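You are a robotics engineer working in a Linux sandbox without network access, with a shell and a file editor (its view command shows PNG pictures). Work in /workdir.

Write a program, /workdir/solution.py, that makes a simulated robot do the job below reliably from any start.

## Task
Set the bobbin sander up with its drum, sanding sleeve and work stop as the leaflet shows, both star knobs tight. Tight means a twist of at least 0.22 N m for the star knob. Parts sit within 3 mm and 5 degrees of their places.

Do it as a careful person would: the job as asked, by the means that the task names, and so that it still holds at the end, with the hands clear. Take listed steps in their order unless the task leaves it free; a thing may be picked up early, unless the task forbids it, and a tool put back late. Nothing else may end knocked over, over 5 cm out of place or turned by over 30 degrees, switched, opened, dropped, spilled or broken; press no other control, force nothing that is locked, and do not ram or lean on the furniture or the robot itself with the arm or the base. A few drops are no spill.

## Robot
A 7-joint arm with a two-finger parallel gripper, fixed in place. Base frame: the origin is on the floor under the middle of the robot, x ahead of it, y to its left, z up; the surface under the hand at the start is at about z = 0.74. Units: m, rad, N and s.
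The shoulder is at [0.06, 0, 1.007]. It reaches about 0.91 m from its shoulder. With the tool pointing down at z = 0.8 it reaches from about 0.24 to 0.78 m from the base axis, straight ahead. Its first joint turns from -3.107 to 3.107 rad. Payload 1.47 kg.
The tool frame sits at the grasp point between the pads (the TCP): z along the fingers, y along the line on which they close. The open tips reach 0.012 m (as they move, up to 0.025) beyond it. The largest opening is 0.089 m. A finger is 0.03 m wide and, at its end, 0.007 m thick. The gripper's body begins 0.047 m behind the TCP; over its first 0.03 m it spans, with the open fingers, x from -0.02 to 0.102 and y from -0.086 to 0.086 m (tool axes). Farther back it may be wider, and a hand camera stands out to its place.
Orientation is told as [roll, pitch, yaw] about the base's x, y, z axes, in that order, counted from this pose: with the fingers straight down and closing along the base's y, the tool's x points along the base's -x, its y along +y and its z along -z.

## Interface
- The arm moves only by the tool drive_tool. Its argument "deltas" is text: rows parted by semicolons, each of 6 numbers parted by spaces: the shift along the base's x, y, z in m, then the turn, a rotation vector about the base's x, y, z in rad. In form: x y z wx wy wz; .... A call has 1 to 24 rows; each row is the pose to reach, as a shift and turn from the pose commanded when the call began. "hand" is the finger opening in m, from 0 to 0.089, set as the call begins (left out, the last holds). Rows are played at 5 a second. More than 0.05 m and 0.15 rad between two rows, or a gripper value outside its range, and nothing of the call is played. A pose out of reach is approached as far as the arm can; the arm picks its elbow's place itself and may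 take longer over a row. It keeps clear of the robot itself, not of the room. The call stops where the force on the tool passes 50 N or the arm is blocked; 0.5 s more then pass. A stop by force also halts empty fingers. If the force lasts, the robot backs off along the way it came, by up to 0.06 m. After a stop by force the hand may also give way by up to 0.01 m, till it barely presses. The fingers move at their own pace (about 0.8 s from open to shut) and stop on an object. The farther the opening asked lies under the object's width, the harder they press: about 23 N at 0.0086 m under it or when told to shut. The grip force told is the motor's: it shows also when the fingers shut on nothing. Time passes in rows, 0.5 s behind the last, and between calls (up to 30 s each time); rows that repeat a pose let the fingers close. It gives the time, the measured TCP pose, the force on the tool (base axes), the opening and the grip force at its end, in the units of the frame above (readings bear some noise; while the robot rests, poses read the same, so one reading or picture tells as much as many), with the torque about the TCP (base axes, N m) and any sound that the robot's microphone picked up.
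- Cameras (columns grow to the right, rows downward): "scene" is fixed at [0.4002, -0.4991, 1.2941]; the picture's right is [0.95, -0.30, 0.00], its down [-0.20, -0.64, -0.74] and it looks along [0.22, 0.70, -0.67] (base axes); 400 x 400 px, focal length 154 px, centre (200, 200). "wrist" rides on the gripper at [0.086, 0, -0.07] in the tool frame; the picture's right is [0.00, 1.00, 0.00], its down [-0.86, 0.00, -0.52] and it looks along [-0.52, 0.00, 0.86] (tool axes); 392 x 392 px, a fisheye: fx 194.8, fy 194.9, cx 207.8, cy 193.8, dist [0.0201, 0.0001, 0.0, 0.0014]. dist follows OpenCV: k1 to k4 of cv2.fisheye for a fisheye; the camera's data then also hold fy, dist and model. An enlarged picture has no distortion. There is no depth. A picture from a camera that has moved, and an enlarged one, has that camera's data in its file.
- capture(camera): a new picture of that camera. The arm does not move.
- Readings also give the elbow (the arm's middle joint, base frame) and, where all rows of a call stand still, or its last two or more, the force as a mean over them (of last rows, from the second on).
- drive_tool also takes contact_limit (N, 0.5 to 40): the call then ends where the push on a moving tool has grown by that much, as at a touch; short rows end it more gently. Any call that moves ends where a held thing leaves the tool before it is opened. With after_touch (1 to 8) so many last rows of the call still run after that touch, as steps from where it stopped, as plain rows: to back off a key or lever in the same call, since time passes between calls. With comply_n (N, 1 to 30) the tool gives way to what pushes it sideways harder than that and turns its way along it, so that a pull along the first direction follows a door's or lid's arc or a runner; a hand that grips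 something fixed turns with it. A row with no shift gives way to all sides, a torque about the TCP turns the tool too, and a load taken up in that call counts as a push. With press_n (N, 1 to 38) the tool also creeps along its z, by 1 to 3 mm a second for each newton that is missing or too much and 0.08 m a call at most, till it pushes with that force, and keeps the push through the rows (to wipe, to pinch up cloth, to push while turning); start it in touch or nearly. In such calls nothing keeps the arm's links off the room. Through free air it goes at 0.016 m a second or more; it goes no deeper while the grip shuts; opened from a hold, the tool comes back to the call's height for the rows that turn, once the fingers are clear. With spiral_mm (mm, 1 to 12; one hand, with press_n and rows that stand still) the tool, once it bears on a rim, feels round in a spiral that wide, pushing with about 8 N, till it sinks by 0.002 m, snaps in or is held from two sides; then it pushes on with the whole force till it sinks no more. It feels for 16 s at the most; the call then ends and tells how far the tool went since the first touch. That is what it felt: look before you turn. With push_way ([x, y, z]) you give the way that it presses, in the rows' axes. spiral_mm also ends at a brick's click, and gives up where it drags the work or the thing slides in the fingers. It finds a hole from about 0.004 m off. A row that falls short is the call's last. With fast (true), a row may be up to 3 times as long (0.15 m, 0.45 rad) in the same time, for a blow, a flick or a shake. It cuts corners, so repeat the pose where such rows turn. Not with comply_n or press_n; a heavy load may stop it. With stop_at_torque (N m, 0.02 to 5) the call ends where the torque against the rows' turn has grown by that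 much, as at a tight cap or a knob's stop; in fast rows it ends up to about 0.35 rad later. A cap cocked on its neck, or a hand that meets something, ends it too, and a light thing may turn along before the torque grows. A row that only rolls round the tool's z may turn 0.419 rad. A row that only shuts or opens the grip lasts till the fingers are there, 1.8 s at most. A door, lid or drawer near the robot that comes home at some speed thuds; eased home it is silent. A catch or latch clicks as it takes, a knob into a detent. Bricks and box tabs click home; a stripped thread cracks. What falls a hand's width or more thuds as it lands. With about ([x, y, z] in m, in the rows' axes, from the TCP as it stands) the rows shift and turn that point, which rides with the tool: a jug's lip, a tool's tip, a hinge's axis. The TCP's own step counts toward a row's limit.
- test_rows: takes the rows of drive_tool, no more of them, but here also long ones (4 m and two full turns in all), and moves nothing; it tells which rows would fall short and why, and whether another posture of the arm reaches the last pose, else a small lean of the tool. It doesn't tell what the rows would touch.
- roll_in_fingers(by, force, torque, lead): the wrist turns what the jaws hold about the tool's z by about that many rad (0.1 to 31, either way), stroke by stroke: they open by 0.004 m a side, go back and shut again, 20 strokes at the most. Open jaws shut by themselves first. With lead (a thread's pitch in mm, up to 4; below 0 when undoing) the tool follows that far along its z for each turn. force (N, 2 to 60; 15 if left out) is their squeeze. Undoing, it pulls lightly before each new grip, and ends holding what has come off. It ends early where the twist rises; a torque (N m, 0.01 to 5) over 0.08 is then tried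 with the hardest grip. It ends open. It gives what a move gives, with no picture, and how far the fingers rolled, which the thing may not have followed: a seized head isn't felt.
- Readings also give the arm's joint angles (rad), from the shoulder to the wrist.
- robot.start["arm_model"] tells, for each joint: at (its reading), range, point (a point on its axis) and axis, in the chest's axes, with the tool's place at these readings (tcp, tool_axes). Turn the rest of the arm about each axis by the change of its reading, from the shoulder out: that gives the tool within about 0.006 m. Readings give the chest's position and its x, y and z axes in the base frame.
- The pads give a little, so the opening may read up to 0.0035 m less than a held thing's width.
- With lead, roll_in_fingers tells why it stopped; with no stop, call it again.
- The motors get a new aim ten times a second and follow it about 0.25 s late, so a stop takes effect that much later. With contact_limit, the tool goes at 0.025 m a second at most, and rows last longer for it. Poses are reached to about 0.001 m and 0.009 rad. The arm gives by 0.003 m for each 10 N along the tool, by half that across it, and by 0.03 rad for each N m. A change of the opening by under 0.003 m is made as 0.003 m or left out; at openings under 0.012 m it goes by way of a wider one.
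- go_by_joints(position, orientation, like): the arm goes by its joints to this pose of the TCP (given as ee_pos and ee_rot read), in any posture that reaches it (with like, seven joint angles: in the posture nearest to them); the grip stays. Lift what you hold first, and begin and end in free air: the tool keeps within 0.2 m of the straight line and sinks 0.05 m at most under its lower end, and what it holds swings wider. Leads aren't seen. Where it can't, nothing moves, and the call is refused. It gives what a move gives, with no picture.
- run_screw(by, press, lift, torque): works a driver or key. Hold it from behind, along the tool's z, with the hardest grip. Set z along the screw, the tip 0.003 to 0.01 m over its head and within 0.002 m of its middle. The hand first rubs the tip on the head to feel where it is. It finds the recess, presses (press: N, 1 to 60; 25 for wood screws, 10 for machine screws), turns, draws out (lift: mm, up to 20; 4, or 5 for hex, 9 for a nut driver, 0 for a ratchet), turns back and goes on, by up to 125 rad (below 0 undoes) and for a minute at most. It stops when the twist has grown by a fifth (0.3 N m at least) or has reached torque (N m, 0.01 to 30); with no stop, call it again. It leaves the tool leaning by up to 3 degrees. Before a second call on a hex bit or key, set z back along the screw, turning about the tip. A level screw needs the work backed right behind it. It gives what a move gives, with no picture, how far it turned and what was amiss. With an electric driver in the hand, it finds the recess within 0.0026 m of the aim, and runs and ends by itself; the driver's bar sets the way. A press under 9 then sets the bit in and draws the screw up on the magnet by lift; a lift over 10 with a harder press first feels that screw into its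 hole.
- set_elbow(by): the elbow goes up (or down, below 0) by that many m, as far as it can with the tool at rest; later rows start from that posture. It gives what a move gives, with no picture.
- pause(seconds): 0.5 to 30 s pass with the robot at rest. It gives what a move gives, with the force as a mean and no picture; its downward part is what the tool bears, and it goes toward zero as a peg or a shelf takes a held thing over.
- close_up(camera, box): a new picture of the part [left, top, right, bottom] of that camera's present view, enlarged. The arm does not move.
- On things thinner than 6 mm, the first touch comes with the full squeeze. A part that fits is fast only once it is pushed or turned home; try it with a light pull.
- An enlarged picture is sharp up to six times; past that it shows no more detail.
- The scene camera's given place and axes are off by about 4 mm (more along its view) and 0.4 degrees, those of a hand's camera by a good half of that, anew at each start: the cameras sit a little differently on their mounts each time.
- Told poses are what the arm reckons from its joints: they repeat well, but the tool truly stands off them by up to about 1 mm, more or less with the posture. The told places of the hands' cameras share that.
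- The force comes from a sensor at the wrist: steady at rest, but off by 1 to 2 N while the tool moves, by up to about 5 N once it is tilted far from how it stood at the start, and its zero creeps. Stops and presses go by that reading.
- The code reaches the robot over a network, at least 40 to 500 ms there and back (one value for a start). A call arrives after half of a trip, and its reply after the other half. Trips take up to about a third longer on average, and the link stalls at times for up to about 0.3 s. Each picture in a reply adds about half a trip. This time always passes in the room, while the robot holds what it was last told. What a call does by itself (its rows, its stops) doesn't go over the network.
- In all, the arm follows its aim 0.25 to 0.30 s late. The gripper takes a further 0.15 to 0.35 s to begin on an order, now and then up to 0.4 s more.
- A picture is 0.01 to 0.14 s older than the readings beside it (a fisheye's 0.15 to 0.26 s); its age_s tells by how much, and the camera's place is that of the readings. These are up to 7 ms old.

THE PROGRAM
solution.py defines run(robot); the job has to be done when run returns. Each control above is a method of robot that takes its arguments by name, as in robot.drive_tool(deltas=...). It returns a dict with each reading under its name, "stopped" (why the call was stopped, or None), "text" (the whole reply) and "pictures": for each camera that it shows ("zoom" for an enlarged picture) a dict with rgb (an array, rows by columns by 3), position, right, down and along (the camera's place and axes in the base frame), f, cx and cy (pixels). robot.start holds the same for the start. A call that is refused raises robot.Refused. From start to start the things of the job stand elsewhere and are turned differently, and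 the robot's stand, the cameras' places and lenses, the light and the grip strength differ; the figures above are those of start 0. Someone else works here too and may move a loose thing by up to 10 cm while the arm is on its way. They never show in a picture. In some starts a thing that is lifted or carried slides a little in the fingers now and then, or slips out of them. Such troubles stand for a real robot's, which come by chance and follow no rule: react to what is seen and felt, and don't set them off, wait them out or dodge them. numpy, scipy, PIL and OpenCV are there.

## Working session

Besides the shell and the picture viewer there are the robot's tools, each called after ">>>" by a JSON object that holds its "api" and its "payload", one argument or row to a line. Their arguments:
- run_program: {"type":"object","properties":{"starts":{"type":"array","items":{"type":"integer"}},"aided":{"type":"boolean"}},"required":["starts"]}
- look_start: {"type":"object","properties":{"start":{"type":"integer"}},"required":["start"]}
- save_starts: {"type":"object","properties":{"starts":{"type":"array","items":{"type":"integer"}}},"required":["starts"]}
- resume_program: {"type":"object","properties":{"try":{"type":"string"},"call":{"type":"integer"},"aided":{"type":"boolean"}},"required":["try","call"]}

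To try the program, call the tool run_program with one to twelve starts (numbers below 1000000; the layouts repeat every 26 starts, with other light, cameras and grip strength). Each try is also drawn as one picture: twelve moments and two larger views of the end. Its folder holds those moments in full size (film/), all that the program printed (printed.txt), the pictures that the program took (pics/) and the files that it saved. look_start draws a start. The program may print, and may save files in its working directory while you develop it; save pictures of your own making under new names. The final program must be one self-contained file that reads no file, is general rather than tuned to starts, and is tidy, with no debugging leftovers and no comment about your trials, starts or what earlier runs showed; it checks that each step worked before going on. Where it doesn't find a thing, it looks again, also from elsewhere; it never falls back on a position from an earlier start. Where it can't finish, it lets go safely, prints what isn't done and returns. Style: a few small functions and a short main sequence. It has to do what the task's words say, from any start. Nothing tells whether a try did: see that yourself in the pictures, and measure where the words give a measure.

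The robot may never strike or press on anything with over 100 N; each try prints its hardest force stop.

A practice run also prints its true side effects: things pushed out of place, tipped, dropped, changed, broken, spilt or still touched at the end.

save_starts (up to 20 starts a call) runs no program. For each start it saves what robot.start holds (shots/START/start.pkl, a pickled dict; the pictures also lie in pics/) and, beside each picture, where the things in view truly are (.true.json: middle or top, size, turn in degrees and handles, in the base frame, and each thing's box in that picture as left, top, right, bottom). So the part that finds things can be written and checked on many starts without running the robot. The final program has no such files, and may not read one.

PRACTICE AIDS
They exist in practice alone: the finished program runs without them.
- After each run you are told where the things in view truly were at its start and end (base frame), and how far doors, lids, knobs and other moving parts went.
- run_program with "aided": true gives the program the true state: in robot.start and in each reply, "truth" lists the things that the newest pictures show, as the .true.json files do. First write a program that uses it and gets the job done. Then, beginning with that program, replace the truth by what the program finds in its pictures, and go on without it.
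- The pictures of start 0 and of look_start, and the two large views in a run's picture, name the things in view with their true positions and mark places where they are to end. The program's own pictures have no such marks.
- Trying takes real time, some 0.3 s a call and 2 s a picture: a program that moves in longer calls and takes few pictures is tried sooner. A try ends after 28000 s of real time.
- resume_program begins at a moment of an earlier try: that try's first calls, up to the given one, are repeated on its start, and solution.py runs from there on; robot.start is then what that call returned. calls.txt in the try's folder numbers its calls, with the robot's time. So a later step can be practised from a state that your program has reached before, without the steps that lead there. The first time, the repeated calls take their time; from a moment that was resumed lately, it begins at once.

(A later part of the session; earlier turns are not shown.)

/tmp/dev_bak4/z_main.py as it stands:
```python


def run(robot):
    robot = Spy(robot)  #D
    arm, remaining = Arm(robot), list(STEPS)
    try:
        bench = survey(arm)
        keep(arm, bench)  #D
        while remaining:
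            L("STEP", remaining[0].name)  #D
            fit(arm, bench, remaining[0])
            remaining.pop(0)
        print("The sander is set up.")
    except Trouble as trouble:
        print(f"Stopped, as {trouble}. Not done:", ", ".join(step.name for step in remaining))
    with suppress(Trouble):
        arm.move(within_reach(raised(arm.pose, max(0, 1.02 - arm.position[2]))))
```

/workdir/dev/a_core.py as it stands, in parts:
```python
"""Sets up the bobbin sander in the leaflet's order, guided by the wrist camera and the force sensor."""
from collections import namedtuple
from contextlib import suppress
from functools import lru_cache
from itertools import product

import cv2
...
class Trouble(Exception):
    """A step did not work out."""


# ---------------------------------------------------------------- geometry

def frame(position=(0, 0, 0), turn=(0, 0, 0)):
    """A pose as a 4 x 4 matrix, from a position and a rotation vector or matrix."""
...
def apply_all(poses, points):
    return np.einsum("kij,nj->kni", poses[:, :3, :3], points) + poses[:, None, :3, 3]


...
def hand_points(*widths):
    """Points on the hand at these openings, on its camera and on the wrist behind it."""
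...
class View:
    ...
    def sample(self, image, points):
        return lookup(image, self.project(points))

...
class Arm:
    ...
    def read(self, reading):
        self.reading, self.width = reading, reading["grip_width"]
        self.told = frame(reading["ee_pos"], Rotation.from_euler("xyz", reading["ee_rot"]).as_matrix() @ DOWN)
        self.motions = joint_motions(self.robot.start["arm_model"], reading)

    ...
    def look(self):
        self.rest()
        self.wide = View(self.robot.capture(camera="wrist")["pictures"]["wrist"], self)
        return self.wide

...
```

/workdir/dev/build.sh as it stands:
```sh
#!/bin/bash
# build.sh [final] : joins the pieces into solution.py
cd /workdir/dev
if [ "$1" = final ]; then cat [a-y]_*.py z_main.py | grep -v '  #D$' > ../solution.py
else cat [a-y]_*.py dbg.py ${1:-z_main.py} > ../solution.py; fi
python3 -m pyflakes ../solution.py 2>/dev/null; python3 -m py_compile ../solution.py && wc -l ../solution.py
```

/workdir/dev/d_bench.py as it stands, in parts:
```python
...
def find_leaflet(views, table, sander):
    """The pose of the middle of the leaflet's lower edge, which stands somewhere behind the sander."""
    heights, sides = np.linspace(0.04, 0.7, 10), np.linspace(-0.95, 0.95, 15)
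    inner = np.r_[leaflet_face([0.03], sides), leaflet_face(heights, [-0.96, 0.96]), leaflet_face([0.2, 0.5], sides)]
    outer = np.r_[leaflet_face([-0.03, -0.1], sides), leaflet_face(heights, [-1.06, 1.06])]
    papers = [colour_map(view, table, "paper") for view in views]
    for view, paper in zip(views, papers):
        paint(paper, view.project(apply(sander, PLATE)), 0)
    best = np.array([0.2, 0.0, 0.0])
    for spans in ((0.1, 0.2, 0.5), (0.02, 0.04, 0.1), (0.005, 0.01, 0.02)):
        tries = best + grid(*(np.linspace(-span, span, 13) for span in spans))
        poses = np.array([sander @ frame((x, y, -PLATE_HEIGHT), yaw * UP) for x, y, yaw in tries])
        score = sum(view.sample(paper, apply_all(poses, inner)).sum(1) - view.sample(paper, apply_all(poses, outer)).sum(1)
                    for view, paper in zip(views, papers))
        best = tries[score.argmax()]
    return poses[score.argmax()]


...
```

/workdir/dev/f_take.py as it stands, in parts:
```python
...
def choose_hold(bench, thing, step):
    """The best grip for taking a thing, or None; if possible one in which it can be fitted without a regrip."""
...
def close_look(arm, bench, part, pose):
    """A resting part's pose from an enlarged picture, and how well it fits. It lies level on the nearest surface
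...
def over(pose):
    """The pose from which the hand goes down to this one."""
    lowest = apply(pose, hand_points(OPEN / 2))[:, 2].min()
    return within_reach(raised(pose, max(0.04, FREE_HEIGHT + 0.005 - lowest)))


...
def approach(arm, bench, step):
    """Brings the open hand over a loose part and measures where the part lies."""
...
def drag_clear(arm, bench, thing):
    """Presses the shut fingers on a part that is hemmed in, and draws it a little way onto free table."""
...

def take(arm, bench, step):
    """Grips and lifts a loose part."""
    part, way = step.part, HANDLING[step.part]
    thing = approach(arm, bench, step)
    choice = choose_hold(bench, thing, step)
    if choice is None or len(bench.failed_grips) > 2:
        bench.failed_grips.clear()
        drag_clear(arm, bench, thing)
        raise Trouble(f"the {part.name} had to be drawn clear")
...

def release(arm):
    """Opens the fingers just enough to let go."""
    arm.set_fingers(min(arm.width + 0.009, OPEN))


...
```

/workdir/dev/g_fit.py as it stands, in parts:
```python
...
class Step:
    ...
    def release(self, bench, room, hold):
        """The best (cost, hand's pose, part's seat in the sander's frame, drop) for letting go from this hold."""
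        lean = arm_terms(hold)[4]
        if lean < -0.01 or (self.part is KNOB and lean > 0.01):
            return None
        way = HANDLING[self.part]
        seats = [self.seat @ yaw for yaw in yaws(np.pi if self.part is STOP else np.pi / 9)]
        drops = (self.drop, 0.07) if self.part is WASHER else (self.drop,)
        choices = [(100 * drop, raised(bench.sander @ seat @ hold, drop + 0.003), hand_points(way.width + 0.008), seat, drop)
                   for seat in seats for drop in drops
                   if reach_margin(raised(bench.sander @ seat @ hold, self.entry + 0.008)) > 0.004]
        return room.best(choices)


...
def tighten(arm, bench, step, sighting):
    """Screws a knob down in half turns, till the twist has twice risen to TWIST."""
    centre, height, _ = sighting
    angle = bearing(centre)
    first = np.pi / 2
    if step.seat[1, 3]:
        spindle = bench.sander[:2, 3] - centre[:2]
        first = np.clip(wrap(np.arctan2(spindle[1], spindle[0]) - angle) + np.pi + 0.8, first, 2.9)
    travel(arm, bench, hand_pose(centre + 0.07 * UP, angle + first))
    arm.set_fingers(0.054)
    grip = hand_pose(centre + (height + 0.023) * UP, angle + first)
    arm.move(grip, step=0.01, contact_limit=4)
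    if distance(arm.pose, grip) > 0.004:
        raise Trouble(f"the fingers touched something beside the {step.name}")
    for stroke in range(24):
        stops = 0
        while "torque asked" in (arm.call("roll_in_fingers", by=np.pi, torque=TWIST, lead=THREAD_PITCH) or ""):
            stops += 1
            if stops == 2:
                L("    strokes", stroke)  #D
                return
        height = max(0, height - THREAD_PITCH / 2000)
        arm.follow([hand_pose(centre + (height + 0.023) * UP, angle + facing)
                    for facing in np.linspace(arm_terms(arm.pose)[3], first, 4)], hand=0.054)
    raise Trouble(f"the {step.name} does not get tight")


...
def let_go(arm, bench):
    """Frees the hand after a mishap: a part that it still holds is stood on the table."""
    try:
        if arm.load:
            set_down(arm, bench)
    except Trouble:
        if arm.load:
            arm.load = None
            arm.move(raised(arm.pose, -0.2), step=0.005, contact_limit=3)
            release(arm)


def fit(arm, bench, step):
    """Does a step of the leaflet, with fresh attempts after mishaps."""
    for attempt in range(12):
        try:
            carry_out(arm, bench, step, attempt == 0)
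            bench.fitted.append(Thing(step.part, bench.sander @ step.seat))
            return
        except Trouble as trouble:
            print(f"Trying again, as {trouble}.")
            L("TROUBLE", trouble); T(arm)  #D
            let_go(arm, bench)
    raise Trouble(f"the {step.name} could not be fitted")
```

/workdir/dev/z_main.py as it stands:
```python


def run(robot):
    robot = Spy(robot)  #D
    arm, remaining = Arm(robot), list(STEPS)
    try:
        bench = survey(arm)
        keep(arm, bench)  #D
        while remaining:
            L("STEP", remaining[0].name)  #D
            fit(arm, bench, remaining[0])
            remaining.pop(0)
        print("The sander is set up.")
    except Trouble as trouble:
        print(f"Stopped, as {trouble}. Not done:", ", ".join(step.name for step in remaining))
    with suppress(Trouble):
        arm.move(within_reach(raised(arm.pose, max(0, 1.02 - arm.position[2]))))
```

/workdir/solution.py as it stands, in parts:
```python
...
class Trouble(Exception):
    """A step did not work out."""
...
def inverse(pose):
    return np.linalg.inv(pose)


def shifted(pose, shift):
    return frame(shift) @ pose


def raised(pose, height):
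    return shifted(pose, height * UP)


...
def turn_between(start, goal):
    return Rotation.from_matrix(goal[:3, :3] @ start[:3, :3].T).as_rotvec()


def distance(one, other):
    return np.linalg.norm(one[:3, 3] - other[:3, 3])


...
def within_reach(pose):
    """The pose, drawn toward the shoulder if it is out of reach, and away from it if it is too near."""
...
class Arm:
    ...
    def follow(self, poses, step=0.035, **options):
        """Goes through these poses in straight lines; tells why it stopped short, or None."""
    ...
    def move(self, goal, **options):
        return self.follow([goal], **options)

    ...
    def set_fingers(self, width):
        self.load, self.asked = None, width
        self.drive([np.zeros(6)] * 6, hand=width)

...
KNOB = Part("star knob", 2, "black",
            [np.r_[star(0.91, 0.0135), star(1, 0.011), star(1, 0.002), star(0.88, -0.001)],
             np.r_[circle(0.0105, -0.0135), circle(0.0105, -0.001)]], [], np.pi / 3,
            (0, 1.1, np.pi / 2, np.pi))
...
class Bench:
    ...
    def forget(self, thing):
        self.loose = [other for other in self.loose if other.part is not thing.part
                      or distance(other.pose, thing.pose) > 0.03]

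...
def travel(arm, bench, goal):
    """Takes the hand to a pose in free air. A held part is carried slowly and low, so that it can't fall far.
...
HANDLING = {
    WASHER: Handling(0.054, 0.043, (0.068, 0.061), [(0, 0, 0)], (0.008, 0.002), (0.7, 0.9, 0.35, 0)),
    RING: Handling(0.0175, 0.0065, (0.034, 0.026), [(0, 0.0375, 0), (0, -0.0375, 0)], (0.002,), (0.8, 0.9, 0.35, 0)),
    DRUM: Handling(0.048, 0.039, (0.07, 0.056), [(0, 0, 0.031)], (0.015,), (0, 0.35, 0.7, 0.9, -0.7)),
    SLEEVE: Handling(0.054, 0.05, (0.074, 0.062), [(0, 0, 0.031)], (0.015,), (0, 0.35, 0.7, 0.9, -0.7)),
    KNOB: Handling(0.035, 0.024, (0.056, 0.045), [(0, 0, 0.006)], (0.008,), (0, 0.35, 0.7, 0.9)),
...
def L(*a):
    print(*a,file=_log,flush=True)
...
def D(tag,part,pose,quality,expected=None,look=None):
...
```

```bash
cd /workdir && python3 - <<'EOF'
def sub(p,a,b):
    s=open(p).read(); assert s.count(a)==1,(p,a,s.count(a)); open(p,'w').write(s.replace(a,b))
sub('dev/d_bench.py','''        score = sum(view.sample(paper, apply_all(poses, inner)).sum(1) - view.sample(paper, apply_all(poses, outer)).sum(1)
                    for view, paper in zip(views, papers))
''','''        score = sum(sign * view.sample(paper, apply_all(poses, points)).sum(1)
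                    for view, paper in zip(views, papers) for sign, points in ((1, inner), (-1, outer)))
''')
sub('dev/g_fit.py','''        way = HANDLING[self.part]
        seats =''','''        points = hand_points(HANDLING[self.part].width + 0.008)
        seats =''')
sub('dev/g_fit.py','''hold, drop + 0.003), hand_points(way.width + 0.008), seat, drop)''','''hold, drop + 0.003), points, seat, drop)''')
sub('dev/a_core.py','''    """A step did not work out."""
''','''    """A step did not work out."""


# A picture that shows too little can also make the arithmetic on it fail.
MISHAPS = (Trouble, ValueError, IndexError, cv2.error)
''')
sub('dev/a_core.py','''"""Sets up the bobbin sander in the leaflet's order, guided by the wrist camera and the force sensor."""''',
'''"""Sets up the bobbin sander in the leaflet's order, guided by the wrist camera and the force sensor.

The arm finds the sander and calibrates itself on the plate's corner screws. Each part is then found by its colour
and outline, gripped, measured in the fingers, lowered over its post by feel and checked on its seat; the knobs are
screwed down to a set twist. After a mishap the step starts again from a fresh look.
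"""''')
sub('dev/g_fit.py','''        except Trouble as trouble:
            print(f"Trying''','''        except MISHAPS as trouble:
            print(f"Trying''')
sub('dev/g_fit.py','''    except Trouble:
        if arm.load:
            arm.load = None''','''    except MISHAPS:
        if arm.load:
            arm.load = None''')
sub('dev/z_main.py','except Trouble as trouble','except MISHAPS as trouble')
EOF
dev/build.sh final; grep -n -B3 "^# ------" solution.py | grep -v "^--" | cut -c1-60 | head -60; grep -nE "\b(L|D|T)\(|#D|Spy|keep\(|pickle|truth|open\(" solution.py; python3 -m pyflakes solution.py; python3 -m pycodestyle --max-line-length=120 solution.py 2>&1 | head
```

```text
1457 ../solution.py
29-MISHAPS = (Trouble, ValueError, IndexError, cv2.error)
30-
31-
32:# -------------------------------------------------------
106-    return np.stack(np.meshgrid(*axes, indexing="ij"), -
107-
108-
109:# ------------------------------------------------------
187-    return pose
188-
189-
190:# ------------------------------------------------------
246-        return clear
247-
248-
249:# ------------------------------------------------------
339-        return View(picture["pictures"]["zoom"], self)
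340-
341-
342:# ------------------------------------------------------
379-    return ramp(np.abs(blue - red + 0.03), 0.14, 0.1) * 
380-
381-
382:# ------------------------------------------------------
484-    return nudged(sander, np.r_[x[:3], 0, 0, x[3]])
485-
486-
487:# ------------------------------------------------------
535-            [bore(0.0045, 0.011, side * HOLE_SPACING / 2
536-
537-
538:# ------------------------------------------------------
628-    return pose, float(np.mean(clear * (np.abs(offset - 
629-
630-
631:# ------------------------------------------------------
870-        return heights
871-
872-
873:# ------------------------------------------------------
965-        raise Trouble(f"the arm stopped on its way: {sto
966-
967-
968:# ------------------------------------------------------
1009-        bench.update(arm.look())
1010-
1011-
1012:# -----------------------------------------------------
1203-
1204-
1205-
1206:# -----------------------------------------------------
python3.13: No module named pycodestyle
python3.13: No module named pyflakes
```

```bash
cd /workdir && cat > dev/build.sh <<'EOF'
#!/bin/bash
# build.sh [final] : joins the pieces into solution.py
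cd /workdir/dev
if [ "$1" = final ]; then cat [a-y]_*.py z_main.py | grep -v '  #D$' | python3 -c "
import re,sys
s=sys.stdin.read()
s=re.sub(r'\n+(# -{20})',r'\n\n\n\1',s); s=re.sub(r'\n{4,}','\n\n\n',s)
sys.stdout.write(s.rstrip()+'\n')" > ../solution.py
else cat [a-y]_*.py dbg.py ${1:-z_main.py} > ../solution.py; fi
python3 -m py_compile ../solution.py && wc -l ../solution.py
EOF
sed -i '1,2{/^$/d}' dev/z_main.py; printf '\n\n# ---------------------------------------------------------------- the job\n\n' | cat - dev/z_main.py > /tmp/z && mv /tmp/z dev/z_main.py
dev/build.sh final; cat > dev/lint.py <<'EOF'
import ast,builtins,symtable,re
src=open('/workdir/solution.py').read(); tree=ast.parse(src)
top=symtable.symtable(src,'s','exec'); defined={s.get_name() for s in top.get_symbols() if s.is_assigned() or s.is_imported() or s.is_namespace()}
def walk(t):
    for s in t.get_symbols():
        if s.is_global() and s.is_referenced() and s.get_name() not in defined and not hasattr(builtins,s.get_name()): print('undefined',s.get_name(),t.get_name())
    for c in t.get_children(): walk(c)
walk(top)
loads={n.id for n in ast.walk(tree) if isinstance(n,ast.Name) and isinstance(n.ctx,ast.Load)}
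print('unused globals',defined-loads)
attrs={n.attr for n in ast.walk(tree) if isinstance(n,ast.Attribute) and isinstance(n.ctx,ast.Load)}
print('unused attrs',{n.attr for n in ast.walk(tree) if isinstance(n,ast.Attribute) and isinstance(n.ctx,ast.Store)}-attrs,{f.name for c in tree.body if isinstance(c,ast.ClassDef) for f in c.body if isinstance(f,ast.FunctionDef)}-attrs)
for f in ast.walk(tree):
    if isinstance(f,ast.FunctionDef):
        l={n.id for n in ast.walk(f) if isinstance(n,ast.Name) and isinstance(n.ctx,ast.Load)}
        u=({n.id for n in ast.walk(f) if isinstance(n,ast.Name) and isinstance(n.ctx,ast.Store)}|{a.arg for a in f.args.args})-l-{'_','self'}
        if u: print('unused local',f.name,u)
        if f.end_lineno-f.lineno>26: print('long',f.name,f.end_lineno-f.lineno)
for i,l in enumerate(src.split('\n'),1):
    if len(l)>120: print('wide',i)
EOF
python3 dev/lint.py; tail -22 solution.py
```

```text
1455 ../solution.py
unused globals set()
unused attrs set() {'__init__'}
long take 31
unused local tighten {'stroke'}
            bench.fitted.append(Thing(step.part, bench.sander @ step.seat))
            return
        except MISHAPS as trouble:
            print(f"Trying again, as {trouble}.")
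            let_go(arm, bench)
    raise Trouble(f"the {step.name} could not be fitted")


# ---------------------------------------------------------------- the job

def run(robot):
    arm, remaining = Arm(robot), list(STEPS)
    try:
        bench = survey(arm)
        while remaining:
            fit(arm, bench, remaining[0])
            remaining.pop(0)
        print("The sander is set up.")
    except MISHAPS as trouble:
        print(f"Stopped, as {trouble}. Not done:", ", ".join(step.name for step in remaining))
    with suppress(Trouble):
        arm.move(within_reach(raised(arm.pose, max(0, 1.02 - arm.position[2]))))
```

```bash
cd /workdir && python3 - <<'EOF'
def sub(p,a,b):
    s=open(p).read(); assert s.count(a)==1,(p,a,s.count(a)); open(p,'w').write(s.replace(a,b))
sub('dev/g_fit.py','for stroke in range(24)','for _ in range(24)')
sub('dev/g_fit.py','L("    strokes", stroke)','L("    strokes", _)')
s=open('dev/f_take.py').read()
old=s[s.index('def take(arm, bench, step):'):s.index('def release(arm):')]
new='''def straddle(arm, bench, part, grip):
    """Lowers the open fingers round a part, checks that it still lies there and centres them on it."""
    if distance(arm.pose, over(grip.hand)) > 0.01 or np.linalg.norm(turn_between(arm.pose, grip.hand)) > 0.1:
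        travel(arm, bench, over(grip.hand))
    arm.set_fingers(grip.opening)
    arm.follow([within_reach(raised(grip.hand, 0.04)), grip.hand], contact_limit=4)
    if distance(arm.pose, grip.hand) > 0.003:
        raise Trouble(f"the fingers touched something beside the {part.name}")
    arm.look()
    found, quality = close_look(arm, bench, part, grip.part)
    D("between", part, found, quality)  #D
    tipped = np.linalg.norm((found - grip.part)[:3, 2])
    if quality < 0.45 or distance(found, grip.part) > 0.005 or tipped > (0.4 if part is KNOB else 0.15):
        raise Trouble(f"the {part.name} does not lie between the fingers as expected")
    arm.move(shifted(grip.hand, (found - grip.part)[:3, 3] * (1, 1, 0)), contact_limit=4)


def take(arm, bench, step):
    """Grips and lifts a loose part."""
    part, way = step.part, HANDLING[step.part]
    thing = approach(arm, bench, step)
    grip = choose_hold(bench, thing, step)
    if grip is None or len(bench.failed_grips) > 2:
        bench.failed_grips.clear()
        drag_clear(arm, bench, thing)
        raise Trouble(f"the {part.name} had to be drawn clear")
    bench.failed_grips.append(grip.hand)
    straddle(arm, bench, part, grip)
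    arm.set_fingers(way.shut)
    if not max(way.shut + 0.0015, way.width - 0.005) < arm.width < way.width + 0.007:
        arm.set_fingers(grip.opening)
        raise Trouble(f"the fingers did not close on the {part.name}")
    bench.failed_grips.clear()
    bench.forget(thing)
    arm.load, arm.hold = part, inverse(grip.part) @ grip.hand
    if arm.move(within_reach(raised(arm.pose, 0.014)), step=0.007):
        raise Trouble(f"the {part.name} was not lifted")


'''
open('dev/f_take.py','w').write(s.replace(old,new))
EOF
dev/build.sh final; python3 dev/lint.py; cp solution.py /tmp/final_v1.py
```

```text
1459 ../solution.py
unused globals set()
unused attrs set() {'__init__'}
```

>>> {"api": "run_program", "payload": {
  "starts": [20,21,22,23,24,25]
}}

```text
start 20: the program ran to its end; ended at 1162 s after 422 calls; force stops 0; side effects: none; picture: runs/029_start20/film.png
truly, at the start (base frame, m): drum washer middle [0.494, 0.622, 0.765], turned -126.0 degrees; throat ring middle [0.546, 0.529, 0.766], turned -126.0 degrees; rubber drum middle [0.431, 0.088, 0.785], turned -143.0 degrees; sanding sleeve middle [0.573, -0.07, 0.785], turned 66.0 degrees; drum washer middle [0.442, 0.551, 0.765], turned -126.0 degrees; work stop middle [0.458, -0.048, 0.751], turned 11.0 degrees; star knob middle [0.768, -0.075, 0.753], turned 24.0 degrees; star knob middle [0.528, -0.22, 0.753], turned 72.0 degrees
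truly, at the end (base frame, m): drum washer middle [0.605, 0.26, 0.849], turned -167.0 degrees; throat ring middle [0.605, 0.26, 0.762], turned -154.0 degrees; sanding sleeve middle [0.605, 0.26, 0.801], turned 99.0 degrees; work stop middle [0.605, 0.361, 0.777], turned 90.0 degrees; star knob middle [0.605, 0.26, 0.865], turned -10.0 degrees; star knob middle [0.567, 0.36, 0.801], turned 154.0 degrees; parts board middle [0.512, 0.554, 0.753], turned -126.0 degrees; leaflet middle [0.892, 0.304, 0.873], turned -80.0 degrees
The sander is set up.

start 21: the program ran to its end; ended at 1110 s after 424 calls; force stops 0; side effects: none; picture: runs/029_start21/film.png
truly, at the start (base frame, m): drum washer middle [0.575, 0.429, 0.765], turned -88.0 degrees; throat ring middle [0.674, 0.388, 0.766], turned -88.0 degrees; rubber drum middle [0.55, -0.135, 0.785], turned 52.0 degrees; sanding sleeve middle [0.55, -0.315, 0.785], turned -155.0 degrees; drum washer middle [0.579, 0.341, 0.765], turned -88.0 degrees; work stop middle [0.452, -0.117, 0.751], turned 10.0 degrees; star knob middle [0.676, -0.283, 0.753], turned -140.0 degrees; star knob middle [0.471, -0.315, 0.753], turned -179.0 degrees
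truly, at the end (base frame, m): drum washer middle [0.555, 0.11, 0.849], turned -110.0 degrees; throat ring middle [0.555, 0.111, 0.762], turned -99.0 degrees; sanding sleeve middle [0.555, 0.11, 0.801], turned -104.0 degrees; work stop middle [0.555, 0.21, 0.777], turned 90.0 degrees; star knob middle [0.555, 0.11, 0.865], turned -125.0 degrees; star knob middle [0.517, 0.21, 0.801], turned -107.0 degrees; parts board middle [0.631, 0.387, 0.753], turned -88.0 degrees; leaflet middle [0.844, 0.087, 0.873], turned -88.0 degrees
The sander is set up.

start 22: the program ran to its end; ended at 1045 s after 401 calls; force stops 0; side effects: none; picture: runs/029_start22/film.png
truly, at the start (base frame, m): drum washer middle [0.422, 0.356, 0.765], turned -101.0 degrees; throat ring middle [0.509, 0.295, 0.766], turned -101.0 degrees; rubber drum middle [0.628, -0.391, 0.785], turned 170.0 degrees; sanding sleeve middle [0.375, -0.071, 0.785], turned -162.0 degrees; drum washer middle [0.406, 0.269, 0.765], turned -101.0 degrees; work stop middle [0.64, -0.161, 0.751], turned 95.0 degrees; star knob middle [0.616, -0.301, 0.753], turned 85.0 degrees; star knob middle [0.307, -0.201, 0.753], turned -178.0 degrees; parts board middle [0.467, 0.302, 0.753], turned -101.0 degrees
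truly, at the end (base frame, m): drum washer middle [0.555, 0.06, 0.849], turned -138.0 degrees; throat ring middle [0.555, 0.06, 0.762], turned -122.0 degrees; sanding sleeve middle [0.555, 0.06, 0.801], turned -152.0 degrees; work stop middle [0.555, 0.161, 0.777], turned 90.0 degrees; star knob middle [0.517, 0.16, 0.801], turned 132.0 degrees; star knob middle [0.555, 0.06, 0.865], turned -156.0 degrees; parts board middle [0.467, 0.302, 0.753], turned -100.0 degrees; leaflet middle [0.841, 0.154, 0.873], turned -90.0 degrees
The sander is set up.

start 23: the program ran to its end; ended at 1199 s after 451 calls; force stops 0; side effects: none; picture: runs/029_start23/film.png
truly, at the start (base frame, m): drum washer middle [0.437, 0.356, 0.765], turned -93.0 degrees; throat ring middle [0.532, 0.307, 0.766], turned -93.0 degrees; rubber drum middle [0.424, -0.128, 0.785], turned -177.0 degrees; sanding sleeve middle [0.769, -0.312, 0.785], turned -119.0 degrees; drum washer middle [0.433, 0.268, 0.765], turned -93.0 degrees; work stop middle [0.722, -0.229, 0.751], turned 93.0 degrees; star knob middle [0.542, -0.281, 0.753], turned 15.0 degrees; star knob middle [0.592, -0.118, 0.753], turned 160.0 degrees
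truly, at the end (base frame, m): drum washer middle [0.605, 0.06, 0.849], turned -135.0 degrees; throat ring middle [0.605, 0.061, 0.762], turned -121.0 degrees; sanding sleeve middle [0.605, 0.06, 0.801], turned -78.0 degrees; work stop middle [0.606, 0.161, 0.777], turned 90.0 degrees; star knob middle [0.567, 0.16, 0.801], turned 74.0 degrees; star knob middle [0.605, 0.06, 0.865], turned -153.0 degrees; parts board middle [0.489, 0.309, 0.753], turned -93.0 degrees; leaflet middle [0.835, 0.129, 0.873], turned -94.0 degrees
Trying again, as the sanding sleeve is not seen in the fingers.
The sander is set up.

start 24: the program ran to its end; ended at 1049 s after 405 calls; force stops 0; side effects: none; picture: runs/029_start24/film.png
truly, at the start (base frame, m): drum washer middle [0.503, 0.572, 0.765], turned -117.0 degrees; throat ring middle [0.57, 0.49, 0.766], turned -117.0 degrees; rubber drum middle [0.723, -0.108, 0.785], turned 111.0 degrees; sanding sleeve middle [0.473, -0.001, 0.785], turned 54.0 degrees; drum washer middle [0.463, 0.494, 0.765], turned -117.0 degrees; work stop middle [0.363, 0.179, 0.751], turned 15.0 degrees; star knob middle [0.602, -0.121, 0.753], turned 152.0 degrees; star knob middle [0.354, -0.011, 0.753], turned 40.0 degrees
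truly, at the end (base frame, m): drum washer middle [0.555, 0.211, 0.849], turned -145.0 degrees; throat ring middle [0.555, 0.211, 0.762], turned -135.0 degrees; sanding sleeve middle [0.555, 0.21, 0.801], turned 75.0 degrees; work stop middle [0.555, 0.31, 0.777], turned -90.0 degrees; star knob middle [0.517, 0.31, 0.801], turned -149.0 degrees; star knob middle [0.555, 0.21, 0.865], turned 45.0 degrees; parts board middle [0.532, 0.509, 0.753], turned -117.0 degrees; leaflet middle [0.803, 0.198, 0.873], turned -80.0 degrees
Trying again, as the star knob does not lie between the fingers as expected.
The sander is set up.

start 25: the program ran to its end; ended at 1253 s after 420 calls; force stops 0; side effects: none; picture: runs/029_start25/film.png
truly, at the start (base frame, m): drum washer middle [0.507, 0.294, 0.765], turned -112.0 degrees; throat ring middle [0.58, 0.217, 0.766], turned -112.0 degrees; rubber drum middle [0.715, -0.315, 0.785], turned 29.0 degrees; sanding sleeve middle [0.428, -0.193, 0.785], turned -113.0 degrees; drum washer middle [0.474, 0.212, 0.765], turned -112.0 degrees; work stop middle [0.512, -0.359, 0.751], turned -102.0 degrees; star knob middle [0.352, -0.408, 0.753], turned 15.0 degrees; star knob middle [0.74, -0.432, 0.753], turned 49.0 degrees; parts board middle [0.541, 0.233, 0.753], turned -112.0 degrees
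truly, at the end (base frame, m): drum washer middle [0.605, -0.04, 0.849], turned -141.0 degrees; throat ring middle [0.605, -0.039, 0.762], turned -130.0 degrees; sanding sleeve middle [0.605, -0.04, 0.801], turned -82.0 degrees; work stop middle [0.605, 0.061, 0.777], turned -90.0 degrees; star knob middle [0.605, -0.04, 0.865], turned 33.0 degrees; star knob middle [0.567, 0.06, 0.801], turned 47.0 degrees; parts board middle [0.541, 0.233, 0.753], turned -112.0 degrees; leaflet middle [0.859, 0.013, 0.873], turned -99.0 degrees
Trying again, as the spindle's star knob needs another hold.
The sander is set up.
```

```bash
cd /workdir && cat > dev/ends.py <<'EOF'
import sys,glob
from PIL import Image, ImageDraw
ds=sorted(sum([glob.glob('/workdir/runs/'+g) for g in sys.argv[1:]],[])); n=len(ds); cols=3 if n<=6 else 4
M=Image.new('RGB',(cols*420,(n+cols-1)//cols*420))
for i,d in enumerate(ds):
    f=sorted(glob.glob(d+'/pics/*_wrist.png'),key=lambda f:int(f.split('/')[-1].split('_')[0]))[-1]
    im=Image.open(f).convert('RGB').resize((420,420),Image.LANCZOS); ImageDraw.Draw(im).text((2,2),d.split('/')[-1],fill=(255,255,0)); M.paste(im,(i%cols*420,i//cols*420))
M.save('/tmp/a.png')
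EOF
python3 dev/ends.py '029*'; ls runs/029_start23 runs/029_start23/pics | grep -v json | tr '\n' ' ' | cut -c1-1800; cat runs/029_start23/printed.txt
```

```text
runs/029_start23: calls.txt film film.png pics printed.txt solution.py  runs/029_start23/pics: 000_scene.png 000_wrist.png 005_wrist.png 010_wrist.png 015_wrist.png 020_wrist.png 025_wrist.png 030_wrist.png 034_wrist.png 039_wrist.png 043_wrist.png 047_wrist.png 052_wrist.png 053_zoom.png 059_wrist.png 060_zoom.png 070_wrist.png 071_zoom.png 074_wrist.png 075_zoom.png 093_wrist.png 094_zoom.png 099_wrist.png 100_zoom.png 107_wrist.png 108_zoom.png 118_wrist.png 119_zoom.png 124_wrist.png 125_zoom.png 129_wrist.png 130_zoom.png 140_wrist.png 141_zoom.png 150_wrist.png 151_zoom.png 156_wrist.png 157_zoom.png 162_wrist.png 163_zoom.png 173_wrist.png 174_zoom.png 178_wrist.png 179_zoom.png 182_wrist.png 183_zoom.png 187_wrist.png 188_zoom.png 194_wrist.png 195_zoom.png 201_wrist.png 202_zoom.png 207_wrist.png 208_zoom.png 218_wrist.png 219_zoom.png 229_wrist.png 230_zoom.png 234_wrist.png 235_zoom.png 240_wrist.png 241_zoom.png 248_wrist.png 249_zoom.png 257_wrist.png 258_zoom.png 267_wrist.png 268_zoom.png 274_wrist.png 275_zoom.png 280_wrist.png 281_zoom.png 290_wrist.png 291_zoom.png 294_wrist.png 295_zoom.png 298_wrist.png 299_zoom.png 309_wrist.png 310_zoom.png 314_wrist.png 315_zoom.png 320_wrist.png 321_zoom.png 330_wrist.png 331_zoom.png 337_wrist.png 338_zoom.png 390_wrist.png 391_zoom.png 396_wrist.png 397_zoom.png 402_wrist.png 403_zoom.png 411_wrist.png 412_zoom.png 415_wrist.png 416_zoom.png 423_wrist.png 424_zoom.png 429_wrist.png 430_zoom.png 436_wrist.png 437_zoom.png 445_wrist.png 446_zoom.png 452_wrist.png 453_zoom.png 504_wrist.png 505_zoom.png 
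Trying again, as the sanding sleeve is not seen in the fingers.
The sander is set up.
```

View /tmp/a.png

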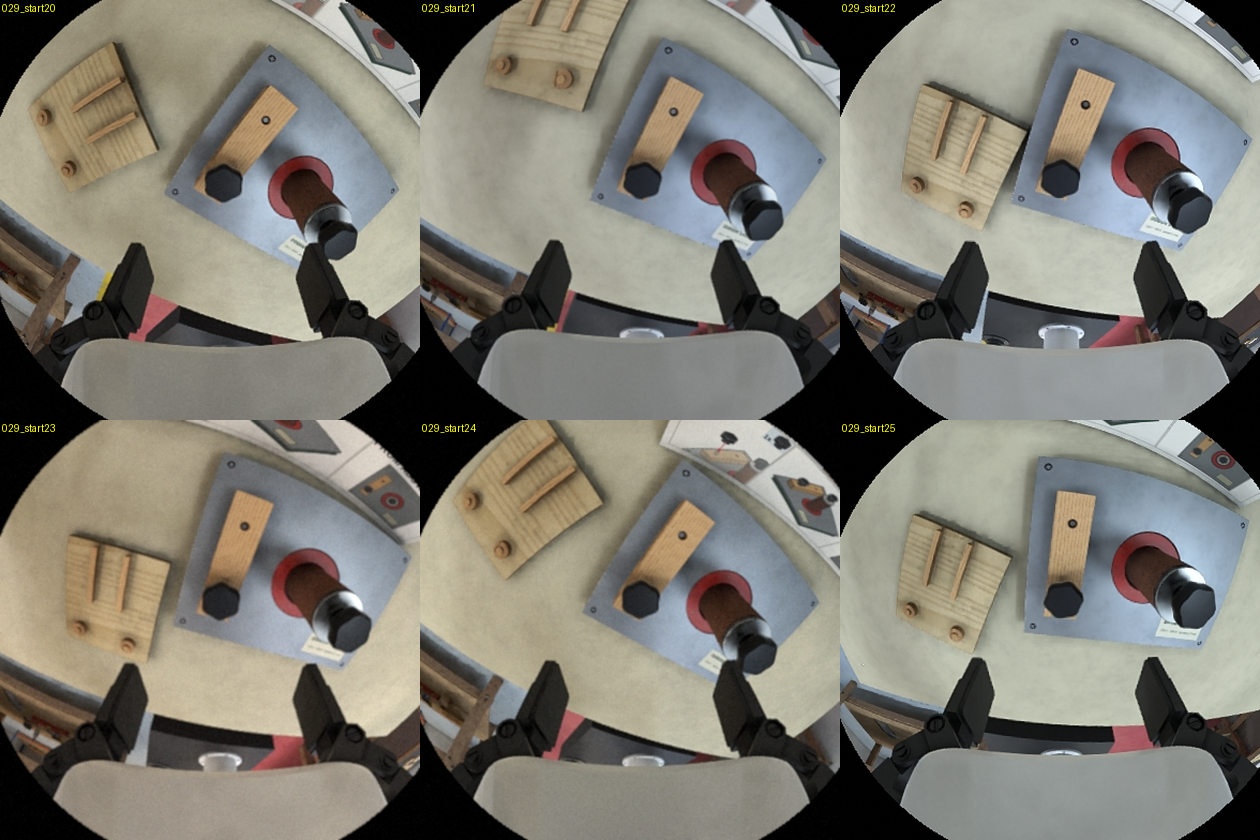

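```bash
cd /workdir && cat > dev/pics.py <<'EOF'
import sys,glob
from PIL import Image, ImageDraw
d=sys.argv[1]; cols=int(sys.argv[2]); size=int(sys.argv[3]); ns=sys.argv[4:]
M=Image.new('RGB',(cols*size,(len(ns)+cols-1)//cols*size))
for i,n in enumerate(ns):
    dd,n=(n.split(':') if ':' in n else (d,n))
    f=glob.glob(f'/workdir/runs/{dd}/pics/{int(n):03d}_*.png')[0]
    im=Image.open(f).convert('RGB').resize((size,size),Image.LANCZOS); ImageDraw.Draw(im).text((2,2),n,fill=(255,255,0)); M.paste(im,(i%cols*size,i//cols*size))
M.save('/tmp/a.png')
EOF
python3 dev/pics.py 029_start23 5 340 202 208 218 219 235 249 258 267 268 275
```

```text
(no output)
```

View /tmp/a.png

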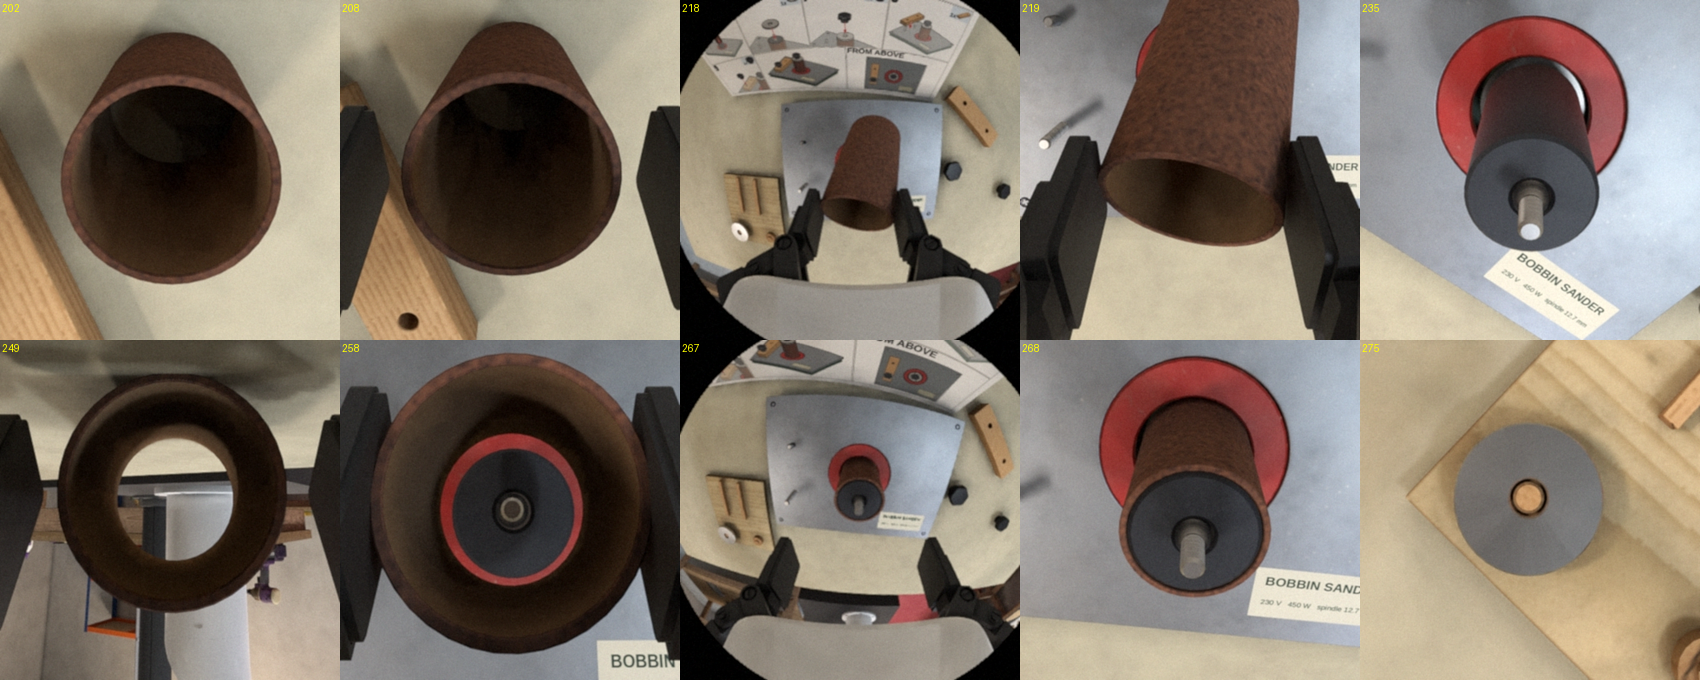

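```bash
cd /workdir && cmp solution.py /tmp/final_v1.py && wc -l solution.py && python3 dev/lint.py; ls runs | tail -5
```

```text
1459 solution.py
unused globals set()
unused attrs set() {'__init__'}
029_start21
029_start22
029_start23
029_start24
029_start25
```

>>> {"api": "run_program", "payload": {
  "starts": [26,27,28,29,30,31]
}}

```text
start 26: the program ran to its end; ended at 1459 s after 581 calls; force stops 0; side effects: none; picture: runs/030_start26/film.png
truly, at the start (base frame, m): drum washer middle [0.473, 0.403, 0.765], turned -76.0 degrees; throat ring middle [0.578, 0.384, 0.766], turned -76.0 degrees; rubber drum middle [0.727, -0.179, 0.785], turned 9.0 degrees; sanding sleeve middle [0.584, -0.315, 0.785], turned -165.0 degrees; drum washer middle [0.495, 0.317, 0.765], turned -76.0 degrees; work stop middle [0.4, -0.166, 0.751], turned -55.0 degrees; star knob middle [0.384, -0.321, 0.753], turned -101.0 degrees; star knob middle [0.514, -0.067, 0.753], turned 74.0 degrees
truly, at the end (base frame, m): drum washer middle [0.555, 0.11, 0.849], turned -39.0 degrees; throat ring middle [0.555, 0.11, 0.762], turned -120.0 degrees; sanding sleeve middle [0.555, 0.111, 0.801], turned -115.0 degrees; work stop middle [0.555, 0.211, 0.777], turned -90.0 degrees; star knob middle [0.517, 0.21, 0.801], turned -47.0 degrees; star knob middle [0.555, 0.11, 0.865], turned -5.0 degrees; parts board middle [0.537, 0.373, 0.753], turned -76.0 degrees; leaflet middle [0.781, 0.144, 0.873], turned -94.0 degrees
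Trying again, as the rubber drum is not seen in the fingers.
Trying again, as the rubber drum needs another hold.
Trying again, as the washer slipped out of the fingers.
Trying again, as the washer does not lie between the fingers as expected.
Trying again, as the washer does not lie between the fingers as expected.
Trying again, as the fingers touched something beside the work stop.
The sander is set up.

start 27: the program ran to its end; ended at 1115 s after 467 calls; force stops 0; side effects: none; picture: runs/030_start27/film.png
truly, at the start (base frame, m): drum washer middle [0.192, 0.592, 0.765], turned -35.0 degrees; throat ring middle [0.284, 0.647, 0.766], turned -35.0 degrees; rubber drum middle [0.709, 0.283, 0.785], turned -36.0 degrees; sanding sleeve middle [0.769, 0.203, 0.785], turned 159.0 degrees; drum washer middle [0.265, 0.542, 0.765], turned -35.0 degrees; work stop middle [0.766, 0.398, 0.751], turned -126.0 degrees; star knob middle [0.659, 0.096, 0.753], turned 6.0 degrees; star knob middle [0.634, 0.173, 0.753], turned 115.0 degrees
truly, at the end (base frame, m): drum washer middle [0.492, 0.435, 0.849], turned -69.0 degrees; throat ring middle [0.491, 0.435, 0.762], turned -57.0 degrees; sanding sleeve middle [0.491, 0.435, 0.801], turned -174.0 degrees; work stop middle [0.795, 0.399, 0.751], turned -126.0 degrees; star knob middle [0.659, 0.096, 0.753], turned 6.0 degrees; star knob middle [0.491, 0.435, 0.865], turned 77.0 degrees; leaflet middle [0.647, 0.719, 0.873], turned -47.0 degrees
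Trying again, as the work stop had to be drawn clear.
Trying again, as the hand cannot get at the work stop.
Trying again, as the hand cannot get at the work stop.
Trying again, as the hand cannot get at the work stop.
Trying again, as the hand cannot get at the work stop.
Trying again, as the hand cannot get at the work stop.
Trying again, as the hand cannot get at the work stop.
Trying again, as the hand cannot get at the work stop.
Trying again, as the hand cannot get at the work stop.
Trying again, as the hand cannot get at the work stop.
Trying again, as the hand cannot get at the work stop.
Trying again, as the hand cannot get at the work stop.
Stopped, as the work stop could not be fitted. Not done: work stop, stud's star knob

start 28: the program ran to its end; ended at 1164 s after 431 calls; force stops 0; side effects: none; picture: runs/030_start28/film.png
truly, at the start (base frame, m): drum washer middle [0.482, 0.308, 0.765], turned -84.0 degrees; throat ring middle [0.583, 0.273, 0.766], turned -84.0 degrees; rubber drum middle [0.492, -0.353, 0.785], turned -114.0 degrees; sanding sleeve middle [0.58, -0.323, 0.785], turned 146.0 degrees; drum washer middle [0.49, 0.22, 0.765], turned -84.0 degrees; work stop middle [0.558, -0.21, 0.751], turned -61.0 degrees; star knob middle [0.698, -0.247, 0.753], turned 90.0 degrees; star knob middle [0.4, -0.198, 0.753], turned 94.0 degrees
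truly, at the end (base frame, m): drum washer middle [0.605, 0.01, 0.849], turned -129.0 degrees; throat ring middle [0.605, 0.01, 0.762], turned -117.0 degrees; sanding sleeve middle [0.605, 0.01, 0.801], turned -169.0 degrees; work stop middle [0.605, 0.111, 0.777], turned -90.0 degrees; star knob middle [0.605, 0.01, 0.865], turned 91.0 degrees; star knob middle [0.567, 0.11, 0.801], turned 134.0 degrees; parts board middle [0.54, 0.269, 0.753], turned -84.0 degrees; leaflet middle [0.88, -0.046, 0.873], turned -81.0 degrees
Trying again, as the washer slipped out of the fingers.
The sander is set up.

start 29: the program ran to its end; ended at 1084 s after 415 calls; force stops 0; side effects: none; picture: runs/030_start29/film.png
truly, at the start (base frame, m): drum washer middle [0.416, 0.299, 0.765], turned -72.0 degrees; throat ring middle [0.522, 0.287, 0.766], turned -72.0 degrees; rubber drum middle [0.76, -0.233, 0.785], turned -102.0 degrees; sanding sleeve middle [0.351, -0.28, 0.785], turned -73.0 degrees; drum washer middle [0.442, 0.216, 0.765], turned -72.0 degrees; work stop middle [0.604, -0.212, 0.751], turned 120.0 degrees; star knob middle [0.606, -0.333, 0.753], turned 123.0 degrees; star knob middle [0.495, -0.307, 0.753], turned -20.0 degrees; parts board middle [0.481, 0.274, 0.753], turned -72.0 degrees
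truly, at the end (base frame, m): drum washer middle [0.605, 0.01, 0.849], turned -111.0 degrees; throat ring middle [0.605, 0.01, 0.762], turned -122.0 degrees; sanding sleeve middle [0.605, 0.01, 0.801], turned -33.0 degrees; work stop middle [0.604, 0.11, 0.777], turned 90.0 degrees; star knob middle [0.567, 0.11, 0.801], turned -167.0 degrees; star knob middle [0.605, 0.01, 0.865], turned -35.0 degrees; parts board middle [0.481, 0.274, 0.753], turned -72.0 degrees; leaflet middle [0.853, 0.109, 0.873], turned -73.0 degrees
The sander is set up.

start 30: the program ran to its end; ended at 1126 s after 446 calls; force stops 0; side effects: none; picture: runs/030_start30/film.png
truly, at the start (base frame, m): drum washer middle [0.55, 0.322, 0.765], turned -114.0 degrees; throat ring middle [0.62, 0.242, 0.766], turned -114.0 degrees; rubber drum middle [0.492, -0.248, 0.785], turned -89.0 degrees; sanding sleeve middle [0.373, -0.453, 0.785], turned -53.0 degrees; drum washer middle [0.514, 0.242, 0.765], turned -114.0 degrees; work stop middle [0.661, -0.258, 0.751], turned 13.0 degrees; star knob middle [0.343, -0.3, 0.753], turned 113.0 degrees; star knob middle [0.594, -0.502, 0.753], turned -176.0 degrees
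truly, at the end (base frame, m): drum washer middle [0.555, -0.04, 0.849], turned -143.0 degrees; throat ring middle [0.555, -0.04, 0.762], turned -91.0 degrees; sanding sleeve middle [0.556, -0.04, 0.801], turned 8.0 degrees; work stop middle [0.555, 0.061, 0.777], turned 90.0 degrees; star knob middle [0.555, -0.04, 0.865], turned 146.0 degrees; star knob middle [0.517, 0.06, 0.801], turned -129.0 degrees; parts board middle [0.581, 0.26, 0.753], turned -114.0 degrees; leaflet middle [0.837, 0.044, 0.873], turned -91.0 degrees
Trying again, as the stud's star knob needs another hold.
The sander is set up.

start 31: the program ran to its end; ended at 1073 s after 425 calls; force stops 0; side effects: none; picture: runs/030_start31/film.png
truly, at the start (base frame, m): drum washer middle [0.559, 0.409, 0.765], turned -104.0 degrees; throat ring middle [0.643, 0.343, 0.766], turned -104.0 degrees; rubber drum middle [0.45, -0.333, 0.785], turned 119.0 degrees; sanding sleeve middle [0.836, -0.247, 0.785], turned 67.0 degrees; drum washer middle [0.538, 0.323, 0.765], turned -104.0 degrees; work stop middle [0.567, -0.131, 0.751], turned -112.0 degrees; star knob middle [0.635, -0.33, 0.753], turned 126.0 degrees; star knob middle [0.44, -0.212, 0.753], turned -13.0 degrees
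truly, at the end (base frame, m): drum washer middle [0.605, 0.061, 0.849], turned -144.0 degrees; throat ring middle [0.605, 0.06, 0.762], turned -131.0 degrees; sanding sleeve middle [0.606, 0.061, 0.801], turned 87.0 degrees; work stop middle [0.605, 0.16, 0.777], turned -90.0 degrees; star knob middle [0.567, 0.16, 0.801], turned -165.0 degrees; star knob middle [0.605, 0.06, 0.865], turned -35.0 degrees; parts board middle [0.601, 0.353, 0.753], turned -104.0 degrees; leaflet middle [0.892, 0.164, 0.873], turned -93.0 degrees
Trying again, as the work stop is not on its seat.
Trying again, as the star knob does not lie between the fingers as expected.
The sander is set up.
```

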